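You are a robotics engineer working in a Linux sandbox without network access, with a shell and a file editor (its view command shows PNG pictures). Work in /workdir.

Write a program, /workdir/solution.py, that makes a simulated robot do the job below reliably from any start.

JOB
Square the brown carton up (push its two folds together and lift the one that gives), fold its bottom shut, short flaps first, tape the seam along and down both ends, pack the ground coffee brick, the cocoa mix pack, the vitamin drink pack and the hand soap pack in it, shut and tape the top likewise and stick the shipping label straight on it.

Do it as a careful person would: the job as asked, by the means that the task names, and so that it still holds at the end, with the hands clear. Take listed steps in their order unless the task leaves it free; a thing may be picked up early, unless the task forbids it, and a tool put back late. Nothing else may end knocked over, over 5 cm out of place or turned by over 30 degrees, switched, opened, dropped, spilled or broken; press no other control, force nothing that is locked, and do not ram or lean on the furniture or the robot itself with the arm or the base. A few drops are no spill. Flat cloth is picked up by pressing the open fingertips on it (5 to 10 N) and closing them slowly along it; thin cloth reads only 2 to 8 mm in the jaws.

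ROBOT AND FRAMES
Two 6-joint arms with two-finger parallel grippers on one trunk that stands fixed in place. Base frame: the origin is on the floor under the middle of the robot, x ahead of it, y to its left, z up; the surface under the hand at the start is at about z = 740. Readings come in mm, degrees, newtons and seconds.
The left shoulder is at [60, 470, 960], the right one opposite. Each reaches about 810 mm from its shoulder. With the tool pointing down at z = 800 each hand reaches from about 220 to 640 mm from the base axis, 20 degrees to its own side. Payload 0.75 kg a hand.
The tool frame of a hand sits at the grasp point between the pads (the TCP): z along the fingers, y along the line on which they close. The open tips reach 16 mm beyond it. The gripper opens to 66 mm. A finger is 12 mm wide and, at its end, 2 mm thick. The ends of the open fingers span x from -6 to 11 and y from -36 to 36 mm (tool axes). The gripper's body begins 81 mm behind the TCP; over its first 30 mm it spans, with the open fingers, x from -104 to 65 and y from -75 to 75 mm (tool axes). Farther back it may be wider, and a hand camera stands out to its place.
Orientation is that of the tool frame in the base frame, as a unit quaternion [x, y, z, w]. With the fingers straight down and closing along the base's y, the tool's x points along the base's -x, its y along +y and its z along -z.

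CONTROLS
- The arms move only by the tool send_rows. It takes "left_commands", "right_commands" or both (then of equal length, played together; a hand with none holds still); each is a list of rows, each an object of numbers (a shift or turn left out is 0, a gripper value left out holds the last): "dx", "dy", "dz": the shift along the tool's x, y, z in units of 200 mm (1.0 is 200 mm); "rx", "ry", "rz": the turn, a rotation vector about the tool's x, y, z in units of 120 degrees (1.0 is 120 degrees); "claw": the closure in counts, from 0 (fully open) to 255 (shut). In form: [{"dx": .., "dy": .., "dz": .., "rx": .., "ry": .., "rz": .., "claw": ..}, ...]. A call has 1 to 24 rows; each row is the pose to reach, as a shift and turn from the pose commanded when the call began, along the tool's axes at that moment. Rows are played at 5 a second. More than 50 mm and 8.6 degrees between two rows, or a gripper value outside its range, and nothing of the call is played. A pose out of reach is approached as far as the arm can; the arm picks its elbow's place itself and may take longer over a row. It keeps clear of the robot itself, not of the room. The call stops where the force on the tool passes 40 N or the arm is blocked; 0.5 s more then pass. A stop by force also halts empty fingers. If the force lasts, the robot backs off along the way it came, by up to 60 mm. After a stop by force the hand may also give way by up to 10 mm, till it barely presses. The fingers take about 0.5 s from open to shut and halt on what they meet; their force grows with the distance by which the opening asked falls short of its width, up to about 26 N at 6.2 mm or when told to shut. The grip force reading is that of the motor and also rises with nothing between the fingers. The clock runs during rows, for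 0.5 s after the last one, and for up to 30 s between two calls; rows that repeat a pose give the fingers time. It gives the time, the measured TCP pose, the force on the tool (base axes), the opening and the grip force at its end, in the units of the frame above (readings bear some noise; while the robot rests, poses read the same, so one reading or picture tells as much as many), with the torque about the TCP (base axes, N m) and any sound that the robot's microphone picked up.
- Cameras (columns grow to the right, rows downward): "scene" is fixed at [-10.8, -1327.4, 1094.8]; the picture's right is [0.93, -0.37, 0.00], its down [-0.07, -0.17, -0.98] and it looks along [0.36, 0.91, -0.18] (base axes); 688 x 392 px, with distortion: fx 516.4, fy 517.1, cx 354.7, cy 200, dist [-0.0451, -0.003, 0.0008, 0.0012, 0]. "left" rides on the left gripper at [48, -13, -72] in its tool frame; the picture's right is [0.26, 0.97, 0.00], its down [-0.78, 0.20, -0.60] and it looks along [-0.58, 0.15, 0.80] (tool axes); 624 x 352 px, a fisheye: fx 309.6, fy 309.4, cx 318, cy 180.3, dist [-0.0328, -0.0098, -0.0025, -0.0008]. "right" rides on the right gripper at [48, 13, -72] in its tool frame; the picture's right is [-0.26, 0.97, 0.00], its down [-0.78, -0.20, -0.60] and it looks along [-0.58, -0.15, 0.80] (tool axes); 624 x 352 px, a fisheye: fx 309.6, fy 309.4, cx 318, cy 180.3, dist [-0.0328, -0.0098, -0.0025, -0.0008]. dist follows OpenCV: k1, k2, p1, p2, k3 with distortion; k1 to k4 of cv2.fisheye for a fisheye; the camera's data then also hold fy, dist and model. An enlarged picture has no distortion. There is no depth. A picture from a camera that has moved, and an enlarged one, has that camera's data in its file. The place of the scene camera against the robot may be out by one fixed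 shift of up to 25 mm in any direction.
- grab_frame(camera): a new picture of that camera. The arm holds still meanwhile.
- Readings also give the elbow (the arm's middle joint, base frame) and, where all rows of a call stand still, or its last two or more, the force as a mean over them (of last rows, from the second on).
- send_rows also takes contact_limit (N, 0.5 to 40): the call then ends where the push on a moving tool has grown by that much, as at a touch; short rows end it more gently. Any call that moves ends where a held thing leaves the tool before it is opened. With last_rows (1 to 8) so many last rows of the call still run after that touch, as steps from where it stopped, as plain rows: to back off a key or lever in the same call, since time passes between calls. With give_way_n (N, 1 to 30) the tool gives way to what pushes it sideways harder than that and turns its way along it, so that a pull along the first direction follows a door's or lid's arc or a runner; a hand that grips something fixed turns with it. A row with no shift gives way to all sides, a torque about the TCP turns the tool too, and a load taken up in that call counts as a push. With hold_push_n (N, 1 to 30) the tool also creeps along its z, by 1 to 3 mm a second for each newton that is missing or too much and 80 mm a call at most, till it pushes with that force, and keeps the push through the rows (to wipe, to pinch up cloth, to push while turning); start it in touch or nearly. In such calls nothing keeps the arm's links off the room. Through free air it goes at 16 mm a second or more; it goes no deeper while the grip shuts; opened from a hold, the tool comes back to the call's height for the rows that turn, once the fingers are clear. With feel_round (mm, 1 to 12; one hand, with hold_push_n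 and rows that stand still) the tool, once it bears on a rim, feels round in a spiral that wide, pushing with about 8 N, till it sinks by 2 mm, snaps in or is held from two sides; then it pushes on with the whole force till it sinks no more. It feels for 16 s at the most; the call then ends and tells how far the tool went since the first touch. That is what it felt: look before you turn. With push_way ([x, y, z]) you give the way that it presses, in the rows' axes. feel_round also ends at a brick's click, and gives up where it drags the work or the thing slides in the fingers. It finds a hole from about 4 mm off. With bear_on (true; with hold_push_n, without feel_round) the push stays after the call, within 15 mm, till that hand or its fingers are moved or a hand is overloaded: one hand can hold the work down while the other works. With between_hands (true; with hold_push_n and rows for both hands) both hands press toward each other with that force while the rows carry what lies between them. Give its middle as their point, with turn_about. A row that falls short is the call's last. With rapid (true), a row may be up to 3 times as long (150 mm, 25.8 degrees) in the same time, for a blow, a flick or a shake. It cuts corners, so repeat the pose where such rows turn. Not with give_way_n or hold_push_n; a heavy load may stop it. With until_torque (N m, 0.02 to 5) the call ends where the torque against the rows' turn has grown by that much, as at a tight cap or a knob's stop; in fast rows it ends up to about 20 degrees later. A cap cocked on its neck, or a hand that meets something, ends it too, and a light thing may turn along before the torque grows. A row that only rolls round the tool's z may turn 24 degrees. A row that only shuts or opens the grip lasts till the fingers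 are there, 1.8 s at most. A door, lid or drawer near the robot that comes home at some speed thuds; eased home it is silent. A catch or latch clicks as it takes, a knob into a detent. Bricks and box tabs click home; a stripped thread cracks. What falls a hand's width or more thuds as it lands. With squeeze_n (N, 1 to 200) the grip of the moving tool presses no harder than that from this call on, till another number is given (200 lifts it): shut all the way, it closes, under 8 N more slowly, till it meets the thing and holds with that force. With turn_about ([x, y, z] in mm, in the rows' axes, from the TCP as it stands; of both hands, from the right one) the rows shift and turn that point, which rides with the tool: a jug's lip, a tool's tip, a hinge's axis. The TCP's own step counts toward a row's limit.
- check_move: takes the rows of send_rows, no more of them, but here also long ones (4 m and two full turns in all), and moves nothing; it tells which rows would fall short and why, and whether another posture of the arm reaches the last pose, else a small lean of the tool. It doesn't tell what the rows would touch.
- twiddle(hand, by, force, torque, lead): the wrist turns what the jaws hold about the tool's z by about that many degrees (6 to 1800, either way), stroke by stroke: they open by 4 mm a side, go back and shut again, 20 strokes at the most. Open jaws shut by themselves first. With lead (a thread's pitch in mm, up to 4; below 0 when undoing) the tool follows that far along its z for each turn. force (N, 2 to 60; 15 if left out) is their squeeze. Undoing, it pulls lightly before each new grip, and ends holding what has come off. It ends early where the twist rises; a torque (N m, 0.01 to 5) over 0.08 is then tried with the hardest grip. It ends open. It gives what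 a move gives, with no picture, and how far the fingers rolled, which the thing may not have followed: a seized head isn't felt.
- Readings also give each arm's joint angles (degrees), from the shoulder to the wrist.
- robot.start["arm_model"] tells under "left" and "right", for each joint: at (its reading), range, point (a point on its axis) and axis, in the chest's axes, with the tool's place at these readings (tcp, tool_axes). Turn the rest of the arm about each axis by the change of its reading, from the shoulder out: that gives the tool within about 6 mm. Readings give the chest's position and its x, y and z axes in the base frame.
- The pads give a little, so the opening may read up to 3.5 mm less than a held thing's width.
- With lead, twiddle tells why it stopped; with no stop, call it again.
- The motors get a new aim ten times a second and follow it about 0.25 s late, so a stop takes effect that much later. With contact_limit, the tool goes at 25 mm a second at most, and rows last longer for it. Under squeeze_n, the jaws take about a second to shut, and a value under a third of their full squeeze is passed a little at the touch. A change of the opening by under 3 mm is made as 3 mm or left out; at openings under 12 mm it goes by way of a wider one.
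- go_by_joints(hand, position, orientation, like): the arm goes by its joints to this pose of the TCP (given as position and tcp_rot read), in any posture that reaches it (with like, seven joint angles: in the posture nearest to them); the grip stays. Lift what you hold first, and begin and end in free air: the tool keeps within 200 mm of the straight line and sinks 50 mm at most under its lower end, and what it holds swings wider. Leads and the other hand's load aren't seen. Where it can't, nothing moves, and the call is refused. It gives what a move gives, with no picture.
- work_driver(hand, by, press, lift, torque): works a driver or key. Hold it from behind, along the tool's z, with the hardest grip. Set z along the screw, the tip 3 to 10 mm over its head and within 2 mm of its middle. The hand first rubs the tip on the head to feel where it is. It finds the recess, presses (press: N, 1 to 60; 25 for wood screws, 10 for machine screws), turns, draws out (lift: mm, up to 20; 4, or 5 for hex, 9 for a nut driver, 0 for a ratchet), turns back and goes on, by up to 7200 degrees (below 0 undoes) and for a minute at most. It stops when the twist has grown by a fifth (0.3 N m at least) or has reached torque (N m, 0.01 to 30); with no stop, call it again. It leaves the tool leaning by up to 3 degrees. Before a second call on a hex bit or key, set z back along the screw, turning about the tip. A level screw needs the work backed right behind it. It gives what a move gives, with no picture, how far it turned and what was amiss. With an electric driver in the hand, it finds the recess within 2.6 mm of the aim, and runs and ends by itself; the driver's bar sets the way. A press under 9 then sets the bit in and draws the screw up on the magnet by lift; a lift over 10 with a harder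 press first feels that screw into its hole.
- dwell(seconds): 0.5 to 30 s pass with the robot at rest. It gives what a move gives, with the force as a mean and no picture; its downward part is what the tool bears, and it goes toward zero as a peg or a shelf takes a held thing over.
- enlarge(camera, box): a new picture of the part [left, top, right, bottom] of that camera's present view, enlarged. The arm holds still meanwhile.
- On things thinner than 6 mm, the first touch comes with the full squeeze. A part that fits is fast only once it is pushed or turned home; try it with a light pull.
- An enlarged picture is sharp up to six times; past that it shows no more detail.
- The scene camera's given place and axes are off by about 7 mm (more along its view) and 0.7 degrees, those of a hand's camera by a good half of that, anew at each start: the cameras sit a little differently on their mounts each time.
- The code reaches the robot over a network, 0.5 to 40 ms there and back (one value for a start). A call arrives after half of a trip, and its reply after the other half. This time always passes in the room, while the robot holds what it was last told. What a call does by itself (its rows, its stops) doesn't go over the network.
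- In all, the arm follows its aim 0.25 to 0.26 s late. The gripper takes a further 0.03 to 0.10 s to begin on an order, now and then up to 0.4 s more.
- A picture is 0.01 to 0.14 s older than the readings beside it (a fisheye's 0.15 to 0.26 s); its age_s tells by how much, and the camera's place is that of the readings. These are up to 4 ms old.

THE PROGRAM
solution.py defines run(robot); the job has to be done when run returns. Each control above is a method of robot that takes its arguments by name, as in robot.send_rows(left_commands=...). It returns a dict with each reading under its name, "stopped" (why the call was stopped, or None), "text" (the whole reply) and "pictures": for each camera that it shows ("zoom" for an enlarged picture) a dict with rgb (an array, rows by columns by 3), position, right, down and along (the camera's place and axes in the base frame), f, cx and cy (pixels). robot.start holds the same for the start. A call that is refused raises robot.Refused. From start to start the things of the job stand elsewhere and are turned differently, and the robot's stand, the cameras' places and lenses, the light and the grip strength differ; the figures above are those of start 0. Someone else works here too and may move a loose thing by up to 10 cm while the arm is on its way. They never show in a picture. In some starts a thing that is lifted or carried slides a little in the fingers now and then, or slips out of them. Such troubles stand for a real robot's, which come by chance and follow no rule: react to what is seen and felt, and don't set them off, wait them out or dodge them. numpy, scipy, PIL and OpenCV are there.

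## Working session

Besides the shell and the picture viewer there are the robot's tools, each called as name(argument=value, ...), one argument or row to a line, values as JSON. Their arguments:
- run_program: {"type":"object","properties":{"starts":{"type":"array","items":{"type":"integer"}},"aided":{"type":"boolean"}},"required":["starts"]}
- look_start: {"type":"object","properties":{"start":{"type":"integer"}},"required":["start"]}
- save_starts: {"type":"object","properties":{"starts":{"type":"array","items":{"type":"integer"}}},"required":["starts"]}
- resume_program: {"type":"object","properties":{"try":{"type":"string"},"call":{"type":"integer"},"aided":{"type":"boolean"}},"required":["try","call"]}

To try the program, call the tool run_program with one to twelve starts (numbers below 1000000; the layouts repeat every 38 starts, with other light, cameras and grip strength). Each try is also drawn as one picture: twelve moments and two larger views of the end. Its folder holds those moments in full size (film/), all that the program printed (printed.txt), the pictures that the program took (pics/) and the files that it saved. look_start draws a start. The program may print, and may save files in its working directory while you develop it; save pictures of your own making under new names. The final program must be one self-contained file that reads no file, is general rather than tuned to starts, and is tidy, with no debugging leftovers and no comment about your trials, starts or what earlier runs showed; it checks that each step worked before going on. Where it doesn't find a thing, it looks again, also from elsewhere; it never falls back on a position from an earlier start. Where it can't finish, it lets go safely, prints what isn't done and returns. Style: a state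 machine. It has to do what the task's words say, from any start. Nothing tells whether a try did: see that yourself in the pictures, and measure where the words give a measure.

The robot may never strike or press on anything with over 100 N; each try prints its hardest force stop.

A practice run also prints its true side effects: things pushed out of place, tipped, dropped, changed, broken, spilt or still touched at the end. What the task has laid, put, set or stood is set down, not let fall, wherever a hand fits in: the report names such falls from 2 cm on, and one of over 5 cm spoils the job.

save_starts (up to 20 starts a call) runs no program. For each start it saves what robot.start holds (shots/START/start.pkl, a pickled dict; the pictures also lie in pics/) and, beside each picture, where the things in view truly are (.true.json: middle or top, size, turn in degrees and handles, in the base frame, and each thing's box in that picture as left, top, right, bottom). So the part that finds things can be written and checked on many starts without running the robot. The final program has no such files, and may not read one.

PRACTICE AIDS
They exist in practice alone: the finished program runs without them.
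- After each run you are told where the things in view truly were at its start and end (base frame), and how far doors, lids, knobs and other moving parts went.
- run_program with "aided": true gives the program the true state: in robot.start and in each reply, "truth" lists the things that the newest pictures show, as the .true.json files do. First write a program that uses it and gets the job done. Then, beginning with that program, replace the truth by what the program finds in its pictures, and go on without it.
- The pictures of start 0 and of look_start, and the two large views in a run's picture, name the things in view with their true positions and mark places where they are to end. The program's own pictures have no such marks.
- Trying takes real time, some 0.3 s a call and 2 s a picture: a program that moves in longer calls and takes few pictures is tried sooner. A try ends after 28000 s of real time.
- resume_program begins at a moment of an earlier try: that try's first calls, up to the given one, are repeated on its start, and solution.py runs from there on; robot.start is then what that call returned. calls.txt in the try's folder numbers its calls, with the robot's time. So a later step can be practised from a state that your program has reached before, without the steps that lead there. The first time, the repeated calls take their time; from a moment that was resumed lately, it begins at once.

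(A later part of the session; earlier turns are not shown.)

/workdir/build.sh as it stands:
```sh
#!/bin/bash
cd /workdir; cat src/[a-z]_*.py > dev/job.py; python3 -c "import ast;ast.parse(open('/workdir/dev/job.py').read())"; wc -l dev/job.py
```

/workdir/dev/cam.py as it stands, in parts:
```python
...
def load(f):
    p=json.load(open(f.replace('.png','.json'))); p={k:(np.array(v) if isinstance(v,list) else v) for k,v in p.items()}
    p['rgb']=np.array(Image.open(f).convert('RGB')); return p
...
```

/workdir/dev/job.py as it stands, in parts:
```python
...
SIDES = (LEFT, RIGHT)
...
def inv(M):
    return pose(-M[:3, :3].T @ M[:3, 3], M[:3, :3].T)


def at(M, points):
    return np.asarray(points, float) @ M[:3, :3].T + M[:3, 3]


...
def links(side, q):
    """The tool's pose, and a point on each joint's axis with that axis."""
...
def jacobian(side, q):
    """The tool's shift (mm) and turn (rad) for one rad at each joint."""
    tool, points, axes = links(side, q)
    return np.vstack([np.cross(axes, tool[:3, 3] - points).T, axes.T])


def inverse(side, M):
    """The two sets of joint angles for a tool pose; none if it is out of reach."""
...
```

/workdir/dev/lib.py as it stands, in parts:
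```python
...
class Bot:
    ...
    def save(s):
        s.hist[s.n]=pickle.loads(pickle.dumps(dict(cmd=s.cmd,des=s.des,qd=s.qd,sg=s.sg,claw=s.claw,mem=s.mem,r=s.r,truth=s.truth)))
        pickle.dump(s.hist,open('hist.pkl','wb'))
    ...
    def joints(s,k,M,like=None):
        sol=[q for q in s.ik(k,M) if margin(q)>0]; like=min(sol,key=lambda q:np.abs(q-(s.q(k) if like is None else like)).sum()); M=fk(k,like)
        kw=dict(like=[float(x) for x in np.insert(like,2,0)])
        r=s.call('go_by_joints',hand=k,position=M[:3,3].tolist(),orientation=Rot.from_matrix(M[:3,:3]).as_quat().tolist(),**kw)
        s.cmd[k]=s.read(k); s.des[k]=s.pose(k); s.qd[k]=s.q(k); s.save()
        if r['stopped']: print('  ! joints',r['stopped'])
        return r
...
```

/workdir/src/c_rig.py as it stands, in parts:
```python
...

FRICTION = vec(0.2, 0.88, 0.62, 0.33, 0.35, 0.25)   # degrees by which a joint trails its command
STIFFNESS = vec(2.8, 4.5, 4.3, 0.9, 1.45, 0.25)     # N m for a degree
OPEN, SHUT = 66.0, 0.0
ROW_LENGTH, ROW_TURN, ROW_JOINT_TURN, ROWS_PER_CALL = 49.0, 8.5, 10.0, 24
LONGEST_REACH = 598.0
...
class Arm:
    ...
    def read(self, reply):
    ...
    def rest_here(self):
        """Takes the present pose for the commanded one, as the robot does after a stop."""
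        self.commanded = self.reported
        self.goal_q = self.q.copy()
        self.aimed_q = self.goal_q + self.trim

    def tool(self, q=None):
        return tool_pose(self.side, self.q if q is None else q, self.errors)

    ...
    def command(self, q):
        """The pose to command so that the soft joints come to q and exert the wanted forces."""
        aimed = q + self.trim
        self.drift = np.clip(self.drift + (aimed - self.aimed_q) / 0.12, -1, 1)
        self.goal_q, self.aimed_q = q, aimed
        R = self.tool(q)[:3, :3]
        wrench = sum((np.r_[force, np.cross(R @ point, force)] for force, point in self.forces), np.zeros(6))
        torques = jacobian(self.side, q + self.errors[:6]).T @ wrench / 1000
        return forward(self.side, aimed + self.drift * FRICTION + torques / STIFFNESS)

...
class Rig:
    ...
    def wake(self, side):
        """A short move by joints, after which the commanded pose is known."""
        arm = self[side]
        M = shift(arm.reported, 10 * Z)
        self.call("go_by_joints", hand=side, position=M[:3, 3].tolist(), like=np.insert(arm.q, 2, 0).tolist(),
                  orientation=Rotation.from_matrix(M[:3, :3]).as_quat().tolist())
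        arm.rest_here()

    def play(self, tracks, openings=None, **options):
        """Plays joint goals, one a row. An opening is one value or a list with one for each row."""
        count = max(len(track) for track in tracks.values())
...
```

```bash
cd /workdir
cat > an/sag2.py <<'E'
import sys,pickle,glob; sys.path.insert(0,'/workdir/dev')
from job import *
np.set_printoptions(precision=2,suppress=True,linewidth=170)
def grav(k,q):
    M,P,A=links(k,q); ms=[(1,.8,P[0]*.35+P[2]*.65),(2,.75,P[2]*.45+P[3]*.55),(5,.9,at(M,[-8,0,-125]))]
    return np.array([sum(m*9.81*A[j]@np.cross((c-P[j])/1000,-Z) for i,m,c in ms if i>=j) for j in range(6)])
for f in sorted(glob.glob('/workdir/runs/057*/log.pkl')):
    L=pickle.load(open(f,'rb'))
    for k in SIDES:
        M,rep=L['wake'][k]; out=[]
        for hyp in (0,1):
            E=np.eye(4) if hyp==0 else M@inv(rep)
            rows=[m for m in L['moves'] if m['side']==k and m['tag'] in('dwell','move','settle')]
            D=np.array([min(inverse(k,E@m['cmd']),key=lambda q:abs(q-m['q']).sum())-m['q'] for m in rows]); S=np.array([m['drift'] for m in rows]); G=np.array([grav(k,m['q']) for m in rows])
            res=[];co=[]
            for j in range(6):
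                A=np.column_stack([np.ones(len(D)),S[:,j],G[:,j]-G[:,j].mean()]); x=np.linalg.solve(A.T@A+1e-3*np.eye(3),A.T@D[:,j]); res.append(np.std(A@x-D[:,j])); co.append(x)
            co=np.array(co); out.append((co,np.array(res)))
        print(f[18:-8],k[0],'wake miss',(rep-M)[:3,3].round(1),'const',out[0][0][:,0],'| hyp1',out[1][0][:3,0]); print('      band',out[0][0][:,1],'grav',out[0][0][1:3,2],'res',out[0][1])
E
python3 an/sag2.py
python3 - <<'E'
import pickle,numpy as np
from PIL import Image
L=pickle.load(open('/workdir/runs/057_start5/log.pkl','rb'))
V=[v['pic']['rgb'] for v in L['views']][:12]
Image.fromarray(np.vstack([np.hstack(V[i:i+3]) for i in range(0,12,3)])).save('/workdir/pics/s.png')
print({k:v for k,v in L['views'][0]['pic'].items() if k!='rgb'})
E
```

```text
start0 l wake miss [-0.7  1.2 -6.2] const [-0.02 -0.96  0.11 -0.42 -0.27  0.18] | hyp1 [-0.03 -1.19 -0.37]
      band [0.18 1.15 0.24 0.2  0.18 0.14] grav [-0.19 -0.12] res [0.09 0.17 0.25 0.21 0.18 0.2 ]
start0 r wake miss [-1.1 -0.5 -4.6] const [ 0.03 -0.95  0.34 -0.12 -0.35  0.1 ] | hyp1 [ 0.02 -1.13 -0.31]
      band [0.13 1.09 0.4  0.11 0.22 0.12] grav [-0.19  0.07] res [0.1  0.08 0.18 0.27 0.16 0.17]
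start13 l wake miss [-0.5  0.8 -6.4] const [-0.07 -0.94  0.44 -0.41 -0.4   0.12] | hyp1 [-0.03 -1.2  -0.22]
      band [ 0.23  1.04  0.26  0.18  0.12 -0.13] grav [-0.16 -0.24] res [0.14 0.1  0.34 0.19 0.21 0.3 ]
start13 r wake miss [-2.2 -1.2 -7.1] const [ 0.08 -0.79  0.35 -0.26 -0.21  0.23] | hyp1 [ 0.03 -1.06 -0.36]
      band [0.07 0.95 0.47 0.17 0.17 0.06] grav [-0.14  0.11] res [0.23 0.14 0.15 0.51 0.3  0.4 ]
start15 l wake miss [-1.6  1.8 -5.4] const [-0.08 -1.08  0.44 -0.22 -0.26  0.09] | hyp1 [-0.   -1.18 -0.36]
      band [0.2  1.14 0.39 0.41 0.19 0.23] grav [-0.17 -0.35] res [0.2  0.13 0.42 0.3  0.27 0.38]
start15 r wake miss [-1.2 -1.3 -5. ] const [ 0.03 -1.12  0.38 -0.16 -0.44  0.08] | hyp1 [ 0.1  -1.23 -0.28]
      band [0.19 1.09 0.44 0.1  0.14 0.02] grav [-0.16  0.33] res [0.25 0.17 0.28 0.39 0.32 0.34]
start17 l wake miss [-0.8  1.6 -5.7] const [-0.07 -0.95  0.28 -0.41 -0.33  0.17] | hyp1 [-0.02 -1.17 -0.3 ]
      band [0.18 1.16 0.3  0.06 0.14 0.06] grav [-0.23  0.31] res [0.15 0.1  0.29 0.26 0.18 0.33]
start17 r wake miss [-0.8 -1.1 -5.1] const [-0.07 -1.    0.26 -0.32 -0.26  0.08] | hyp1 [-0.   -1.14 -0.29]
      band [ 0.11  1.04  0.26 -0.04  0.24 -0.12] grav [-0.19  0.42] res [0.1  0.14 0.33 0.38 0.17 0.44]
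start3 l wake miss [-0.2  0.6 -5.7] const [-0.06 -0.85  0.09 -0.47 -0.21  0.08] | hyp1 [-0.04 -1.08 -0.37]
      band [0.22 1.05 0.31 0.21 0.14 0.22] grav [-0.15 -0.22] res [0.15 0.13 0.23 0.3  0.17 0.21]
start3 r wake miss [-1.8 -1.6 -5.8] const [-0.04 -1.    0.34 -0.19 -0.26 -0.09] | hyp1 [-0.01 -1.16 -0.3 ]
      band [0.21 0.97 0.25 0.05 0.14 0.04] grav [-0.12  0.35] res [0.11 0.11 0.21 0.32 0.23 0.3 ]
start5 l wake miss [-0.7  1.  -5.1] const [ 0.   -0.94  0.21 -0.31 -0.19  0.26] | hyp1 [ 0.04 -1.16 -0.39]
      band [0.16 1.01 0.3  0.17 0.29 0.13] grav [-0.21 -0.16] res [0.1  0.15 0.31 0.23 0.19 0.13]
start5 r wake miss [-0.8 -1.  -6.1] const [-0.03 -0.94  0.39 -0.32 -0.37  0.14] | hyp1 [ 0.01 -1.19 -0.16]
      band [0.16 0.96 0.3  0.18 0.14 0.08] grav [-0.17  0.41] res [0.09 0.16 0.18 0.33 0.13 0.36]
start6 l wake miss [-0.6  0.6 -5.9] const [ 0.02 -1.04  0.15 -0.52 -0.25  0.3 ] | hyp1 [-0.03 -1.27 -0.22]
      band [0.17 1.18 0.32 0.22 0.26 0.2 ] grav [-0.15  0.07] res [0.06 0.08 0.29 0.3  0.2  0.27]
start6 r wake miss [-1.5 -1.3 -4.9] const [-0.   -0.95  0.43 -0.24 -0.39  0.12] | hyp1 [ 0.06 -1.08 -0.31]
      band [ 0.13  1.07  0.35  0.15  0.12 -0.03] grav [-0.21  0.22] res [0.2  0.08 0.32 0.35 0.33 0.26]
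start9 l wake miss [-1.7  0.5 -6.2] const [ 0.04 -0.75  0.35  0.04 -0.47  0.07] | hyp1 [-0.   -1.1  -0.37]
      band [0.13 1.07 0.21 0.33 0.2  0.18] grav [-0.24 -0.06] res [0.15 0.2  0.4  0.31 0.3  0.32]
start9 r wake miss [ 0.  -0.3 -7. ] const [ 0.   -0.83 -0.21 -0.65 -0.01  0.28] | hyp1 [-0.05 -1.04 -0.35]
      band [0.14 1.   0.65 0.22 0.27 0.09] grav [-0.18 -0.1 ] res [0.13 0.24 0.31 0.28 0.2  0.39]
{'position': array([ 512.2,  321.2, 1006.2]), 'right': array([-0.017 , -0.8204,  0.5715]), 'down': array([-0.9598,  0.1735,  0.2205]), 'along': array([-0.2801, -0.5448, -0.7903]), 'f': 309.6, 'cx': 318.0, 'cy': 180.3, 'fy': 309.4, 'dist': array([-0.0328, -0.0098, -0.0025, -0.0008]), 'model': 'fisheye', 'age_s': 0.194}
```

View /workdir/pics/s.png

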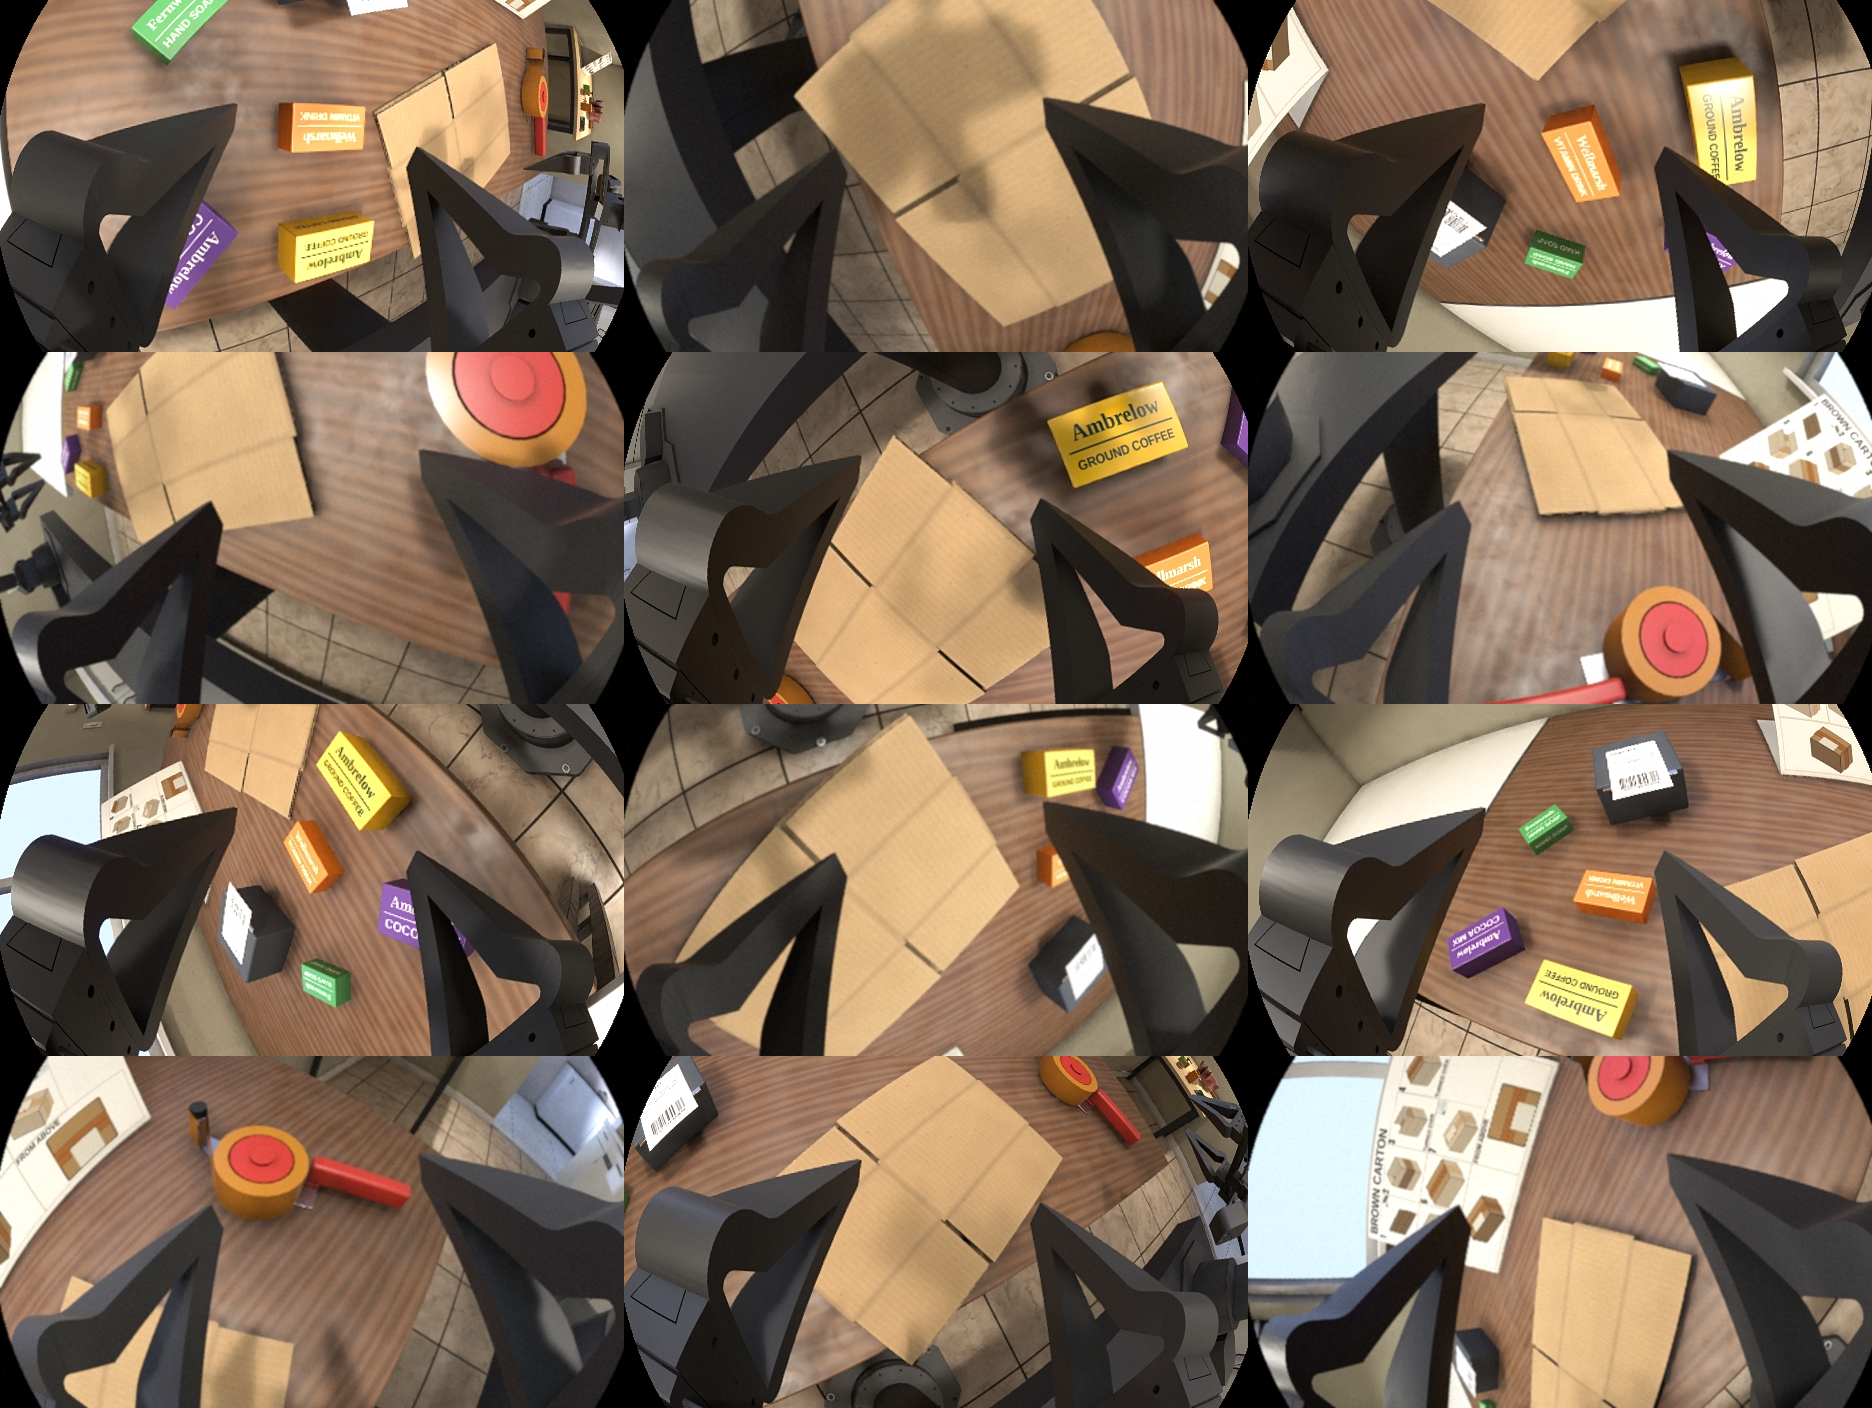

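```bash
cd /workdir; cat > an/sag3.py <<'E'
import sys,pickle,glob; sys.path.insert(0,'/workdir/dev')
from job import *
np.set_printoptions(precision=3,suppress=True,linewidth=170)
def feats(k,q):
    M,P,A=links(k,q); pts=[(1,P[2]),(2,P[3]),(5,M[:3,3]),(5,at(M,[-100,0,-200]))]
    return np.array([[ (A[j]@np.cross((c-P[j])/1000,-Z) if i>=j else 0) for i,c in pts] for j in range(6)])
R=[]
for f in sorted(glob.glob('/workdir/runs/057*/log.pkl')):
    L=pickle.load(open(f,'rb'))
    for k in SIDES:
        M,rep=L['wake'][k]; E=M@inv(rep)
        for m in L['moves']:
            if m['side']==k and m['tag'] in('dwell','move','settle'):
                R.append((min(inverse(k,E@m['cmd']),key=lambda q:abs(q-m['q']).sum())-m['q'],m['drift'],feats(k,m['q']),m['tag'],f[18:-8]+k[0]))
D=np.array([r[0] for r in R]); S=np.array([r[1] for r in R]); G=np.array([r[2] for r in R]); tag=np.array([r[3] for r in R]); who=np.array([r[4] for r in R])
for t in ('dwell','move','settle'):
  print(t)
  for j in range(6):
    ok=(tag==t)&(abs(S[:,j])>.9)
    A=np.column_stack([S[ok,j],np.ones(ok.sum()),G[ok,j]]); x=np.linalg.solve(A.T@A+np.diag([1e-3,1]+[1e-3]*4),A.T@D[ok,j]); r=A@x-D[ok,j]
    print(' j',j,ok.sum(),x,'res',r.std().round(3),'band by start',np.array([x[0]-np.mean((r*S[ok,j])[who[ok]==w]) for w in sorted(set(who))]).round(2) if t=='dwell' else '')
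E
python3 an/sag3.py
```

```text
dwell
 j 0 128 [ 0.12 -0.01  0.    0.    0.    0.  ] res 0.162 band by start [ 0.14  0.08  0.22 -0.    0.17  0.07  0.18  0.08  0.23  0.14  0.12  0.12  0.15  0.05  0.11  0.08]
 j 1 127 [ 1.186 -0.128 -3.918 -0.96   0.046 -0.178] res 0.167 band by start [1.25 1.19 1.19 1.09 1.31 1.3  1.27 1.08 1.21 1.17 1.11 1.09 1.3  1.15 1.14 1.14]
 j 2 128 [ 0.435 -0.249  0.     0.461 -1.075  0.52 ] res 0.232 band by start [0.32 0.46 0.38 0.56 0.5  0.53 0.5  0.29 0.43 0.41 0.43 0.44 0.38 0.43 0.21 0.69]
 j 3 128 [ 0.118  0.053  0.     0.    -2.026 -1.133] res 0.24 band by start [ 0.14  0.15  0.04  0.07  0.18  0.09  0.09 -0.03  0.24  0.07  0.07  0.11  0.12  0.1   0.24  0.23]
 j 4 128 [ 0.122 -0.089  0.     0.    -2.686 -0.608] res 0.207 band by start [0.11 0.17 0.05 0.14 0.12 0.01 0.15 0.1  0.17 0.12 0.26 0.1  0.17 0.02 0.06 0.21]
 j 5 128 [ 0.16   0.01   0.     0.     0.    -0.971] res 0.31 band by start [ 0.23  0.19 -0.03  0.14  0.34  0.07  0.15 -0.03  0.33  0.08  0.18  0.11  0.13  0.13  0.35  0.19]
move
 j 0 55 [0.123 0.007 0.    0.    0.    0.   ] res 0.103 band by start 
 j 1 64 [ 1.083 -0.002 -2.204 -0.243  2.304 -3.899] res 0.148 band by start 
 j 2 64 [ 0.523 -0.03   0.    -0.672 -4.56   3.984] res 0.223 band by start 
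 j 3 57 [ 0.075  0.116  0.     0.     4.102 -2.454] res 0.178 band by start 
 j 4 64 [ 0.272  0.015  0.     0.     5.894 -6.719] res 0.23 band by start 
 j 5 61 [ 0.068 -0.002  0.     0.     0.     2.097] res 0.241 band by start 
settle
 j 0 28 [0.177 0.044 0.    0.    0.    0.   ] res 0.097 band by start 
 j 1 44 [ 1.02   0.006 -0.479 -0.955  1.28  -2.783] res 0.162 band by start 
 j 2 40 [ 0.516  0.007  0.    -0.18   1.666 -2.387] res 0.166 band by start 
 j 3 44 [ 0.178  0.161  0.     0.     2.577 -5.099] res 0.191 band by start 
 j 4 39 [ 0.209 -0.025  0.     0.     0.046 -1.589] res 0.16 band by start 
 j 5 48 [0.165 0.045 0.    0.    0.    1.664] res 0.235 band by start 
```

```bash
cd /workdir; cat >> an/sag3.py <<'E'
print('joint fit')
A=[];b=[];J=[]
for j in range(6):
    ok=abs(S[:,j])>.9
    A.append(np.column_stack([np.outer(S[ok,j],np.eye(6)[j]),G[ok,j][:,:3]/STIFFNESS[j]])); b.append(D[ok,j]); J+=[j]*ok.sum()
A=np.vstack(A); b=np.concatenate(b); J=np.array(J); x=np.linalg.lstsq(A,b,rcond=None)[0]; r=A@x-b
print(x,[ (r[J==j].mean().round(2),r[J==j].std().round(2)) for j in range(6)])
for j in range(1,6):
    ok=abs(S[:,j])>.9; g=G[ok,j][:,:3]@[15,2.5,2.0]; A=np.column_stack([S[ok,j],g]); x=np.linalg.lstsq(A,D[ok,j],rcond=None)[0]; print(j,x,1/x[1],(A@x-D[ok,j]).std(),(A@x-D[ok,j]).mean())
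E
python3 an/sag3.py | sed -n '/joint fit/,$p'
```

```text
joint fit
[  0.131   1.155   0.453   0.09    0.208   0.146 -21.613  -2.852  -2.324] [(np.float64(-0.0), np.float64(0.14)), (np.float64(0.05), np.float64(0.21)), (np.float64(-0.04), np.float64(0.23)), (np.float64(-0.03), np.float64(0.23)), (np.float64(0.07), np.float64(0.22)), (np.float64(-0.01), np.float64(0.29))]
1 [ 1.143 -0.294] -3.4013666075467928 0.20174365286377538 0.027441441688212533
2 [ 0.451 -0.236] -4.23241500628293 0.2340167502260878 -0.001873018936665525
3 [ 0.114 -0.986] -1.0145036619181336 0.22569959807749476 -0.04563070774734564
4 [ 0.199 -1.032] -0.9687609516787068 0.22098484309747138 0.06227702903757704
5 [0.146 0.   ] 3.1190824147434656e+19 0.2859892499409341 -0.011813934654445917
```

```bash
cd /workdir; python3 - <<'E'
s=open('src/c_rig.py').read()
s=s.replace("FRICTION = vec(0.2, 0.88, 0.62, 0.33, 0.35, 0.25)   #","FRICTION = vec(0.13, 1.12, 0.47, 0.12, 0.2, 0.15)   #")
s=s.replace("OPEN, SHUT = 66.0, 0.0\n","SAGGING_WEIGHTS = (21.6, 2.85, 2.3)                 # N that bend the arm, at elbow, wrist and TCP\nOPEN, SHUT = 66.0, 0.0\n")
s=s.replace('''        R = self.tool(q)[:3, :3]
        wrench = sum((np.r_[force, np.cross(R @ point, force)] for force, point in self.forces), np.zeros(6))
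        torques = jacobian(self.side, q + self.errors[:6]).T @ wrench / 1000
''','''        M, joints, axes = links(self.side, q + self.errors[:6])
        loads = [(weight * Z, place, upto) for weight, place, upto
                 in zip(SAGGING_WEIGHTS, (joints[2], joints[3], M[:3, 3]), (2, 3, 6))]
        loads += [(force, at(M, point), 6) for force, point in self.forces]
        torques = sum((np.cross(place - joints, force) * axes).sum(1) * (np.arange(6) < upto) / 1000
                      for force, place, upto in loads)
''')
s=s.replace('''        arm.rest_here()

    def play''','''        arm.rest_here()
        arm.commanded = M

    def play''')
open('src/c_rig.py','w').write(s)
E
cat > an/col.py <<'E'
import sys,pickle,glob; sys.path.insert(0,'/workdir/dev')
import numpy as np,cv2
rows=[]
for f in sorted(glob.glob('/workdir/runs/057*/log.pkl')):
    L=pickle.load(open(f,'rb')); r=[]
    for k in ('left','right'):
        V=np.vstack([v['pic']['rgb'] for v in L['views'] if v['side']==k]); h=cv2.cvtColor(V.astype(np.float32)/255,cv2.COLOR_RGB2HSV); h=h[h[...,2]>.3]
        H=np.histogram2d(h[:,1],(h[:,0]+20)%360,bins=(100,200),range=((0,1),(0,100)))[0]; im=cv2.applyColorMap(np.clip(np.log1p(H)*32,0,255).astype(np.uint8),cv2.COLORMAP_INFERNO); im=cv2.resize(im,(400,200))
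        for x in range(0,400,40): cv2.line(im,(x,0),(x,6),(255,255,255))
        cv2.line(im,(80,0),(80,200),(90,90,90)); cv2.line(im,(0,100),(400,100),(90,90,90)); cv2.putText(im,f[18:-8]+k[0],(280,20),0,.5,(255,255,255)); r.append(im)
    rows.append(np.hstack(r))
cv2.imwrite('/workdir/pics/s.png',np.vstack([np.hstack(rows[i:i+2]) for i in range(0,8,2)]))
print(L['truth']['red tape gun'],L['truth'].get('carton leaflet'))
E
python3 an/col.py
```

```text
{'name': 'red tape gun', 'centre': [463.0, -422.0, 769.0], 'size': [307.0, 125.0, 58.0], 'yaw': 14.0, 'tilt': 0, 'foot_top_z': [740.0, 798.0], 'handles': [[377.0, -461.0, 769.0]]} None
```

View /workdir/pics/s.png

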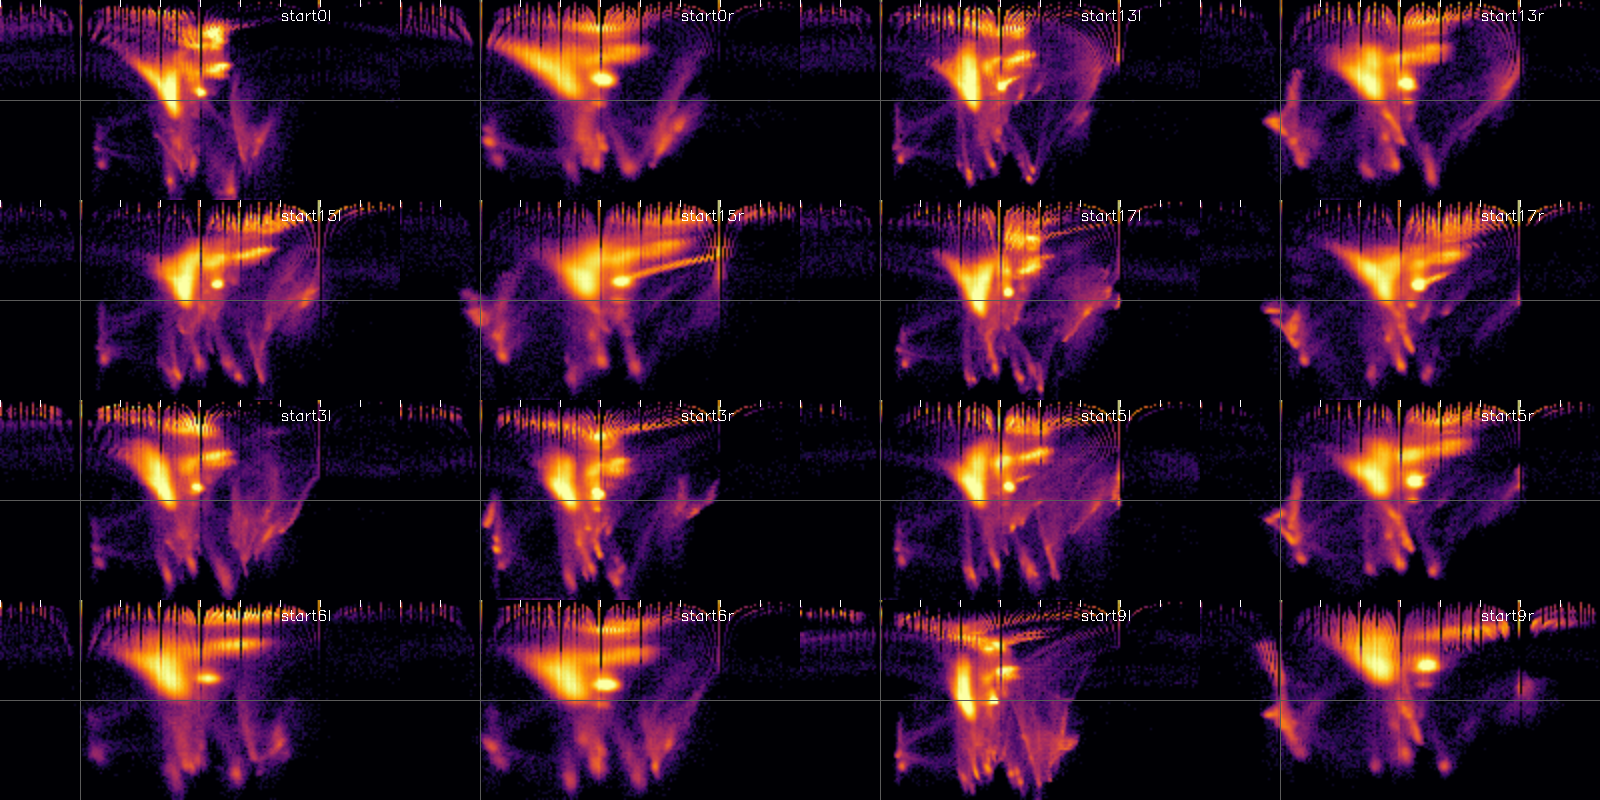

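```bash
cd /workdir; cat > an/col.py <<'E'
import sys,pickle,glob; sys.path.insert(0,'/workdir/dev')
import numpy as np,cv2
rows=[]
for f in sorted(glob.glob('/workdir/runs/057*/log.pkl')):
    L=pickle.load(open(f,'rb')); r=[]
    for k in ('left','right'):
        V=np.vstack([v['pic']['rgb'] for v in L['views'][:12] if v['side']==k]).astype(np.float32); V=cv2.GaussianBlur(V,(0,0),.8); l=np.log(V+4); a=l[...,0]-l[...,1]; b=l[...,1]-l[...,2]
        ok=(V[...,0]>110)&(V[...,0]<248)&(b>.15)&(b<.6)&(a>.05)&(a<.4)
        H,ea,eb=np.histogram2d(a[ok],b[ok],bins=(70,90),range=((.05,.4),(.15,.6)),weights=V[...,1][ok]**2); H=cv2.GaussianBlur(H,(0,0),1.5); i,j=np.unravel_index(H.argmax(),H.shape); a0,b0=ea[i]+.0025,eb[j]+.0025
        H[max(0,i-10):i+10,max(0,j-14):j+14]=0; print(f[18:-8],k,round(a0,3),round(b0,3),'second',round(H.max()/cv2.GaussianBlur(np.histogram2d(a[ok],b[ok],bins=(70,90),range=((.05,.4),(.15,.6)),weights=V[...,1][ok]**2)[0],(0,0),1.5).max(),2))
        ok=V.max(2)>50; A=(a-a0)[ok]; B=(b-b0)[ok]; C=V[ok]
        ix=np.clip(((A+1.2)*150).astype(int),0,399); iy=np.clip(((B+1.3)*120).astype(int),0,349); n=np.zeros((350,400)); s=np.zeros((350,400,3)); np.add.at(n,(iy,ix),1); np.add.at(s,(iy,ix),C/C.max(1,keepdims=True))
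        im=(s/np.maximum(n,1)[...,None]*np.clip(np.log1p(n)*50,0,255)[...,None]).astype(np.uint8)[...,::-1].copy()
        for t in np.arange(-1,1.6,.5): im[::4,min(399,int((t+1.2)*150))]=90; im[min(349,int((t+1.3)*120)),::4]=90
        cv2.putText(im,f[18:-8]+k[0],(280,20),0,.5,(255,255,255)); r.append(im)
    rows.append(np.hstack(r))
cv2.imwrite('/workdir/pics/s.png',np.vstack([np.hstack(rows[i:i+2]) for i in range(0,8,2)]))
E
python3 an/col.py
```

```text
start0 left 0.252 0.348 second 0.44
start0 right 0.213 0.282 second 0.06
start13 left 0.232 0.312 second 0.17
start13 right 0.213 0.307 second 0.1
start15 left 0.192 0.337 second 0.18
start15 right 0.182 0.332 second 0.16
start17 left 0.238 0.368 second 0.17
start17 right 0.192 0.342 second 0.09
start3 left 0.248 0.307 second 0.15
start3 right 0.262 0.342 second 0.06
start5 left 0.218 0.332 second 0.16
start5 right 0.192 0.312 second 0.11
start6 left 0.198 0.288 second 0.36
start6 right 0.218 0.312 second 0.04
start9 left 0.302 0.382 second 0.09
start9 right 0.132 0.252 second 0.09
```

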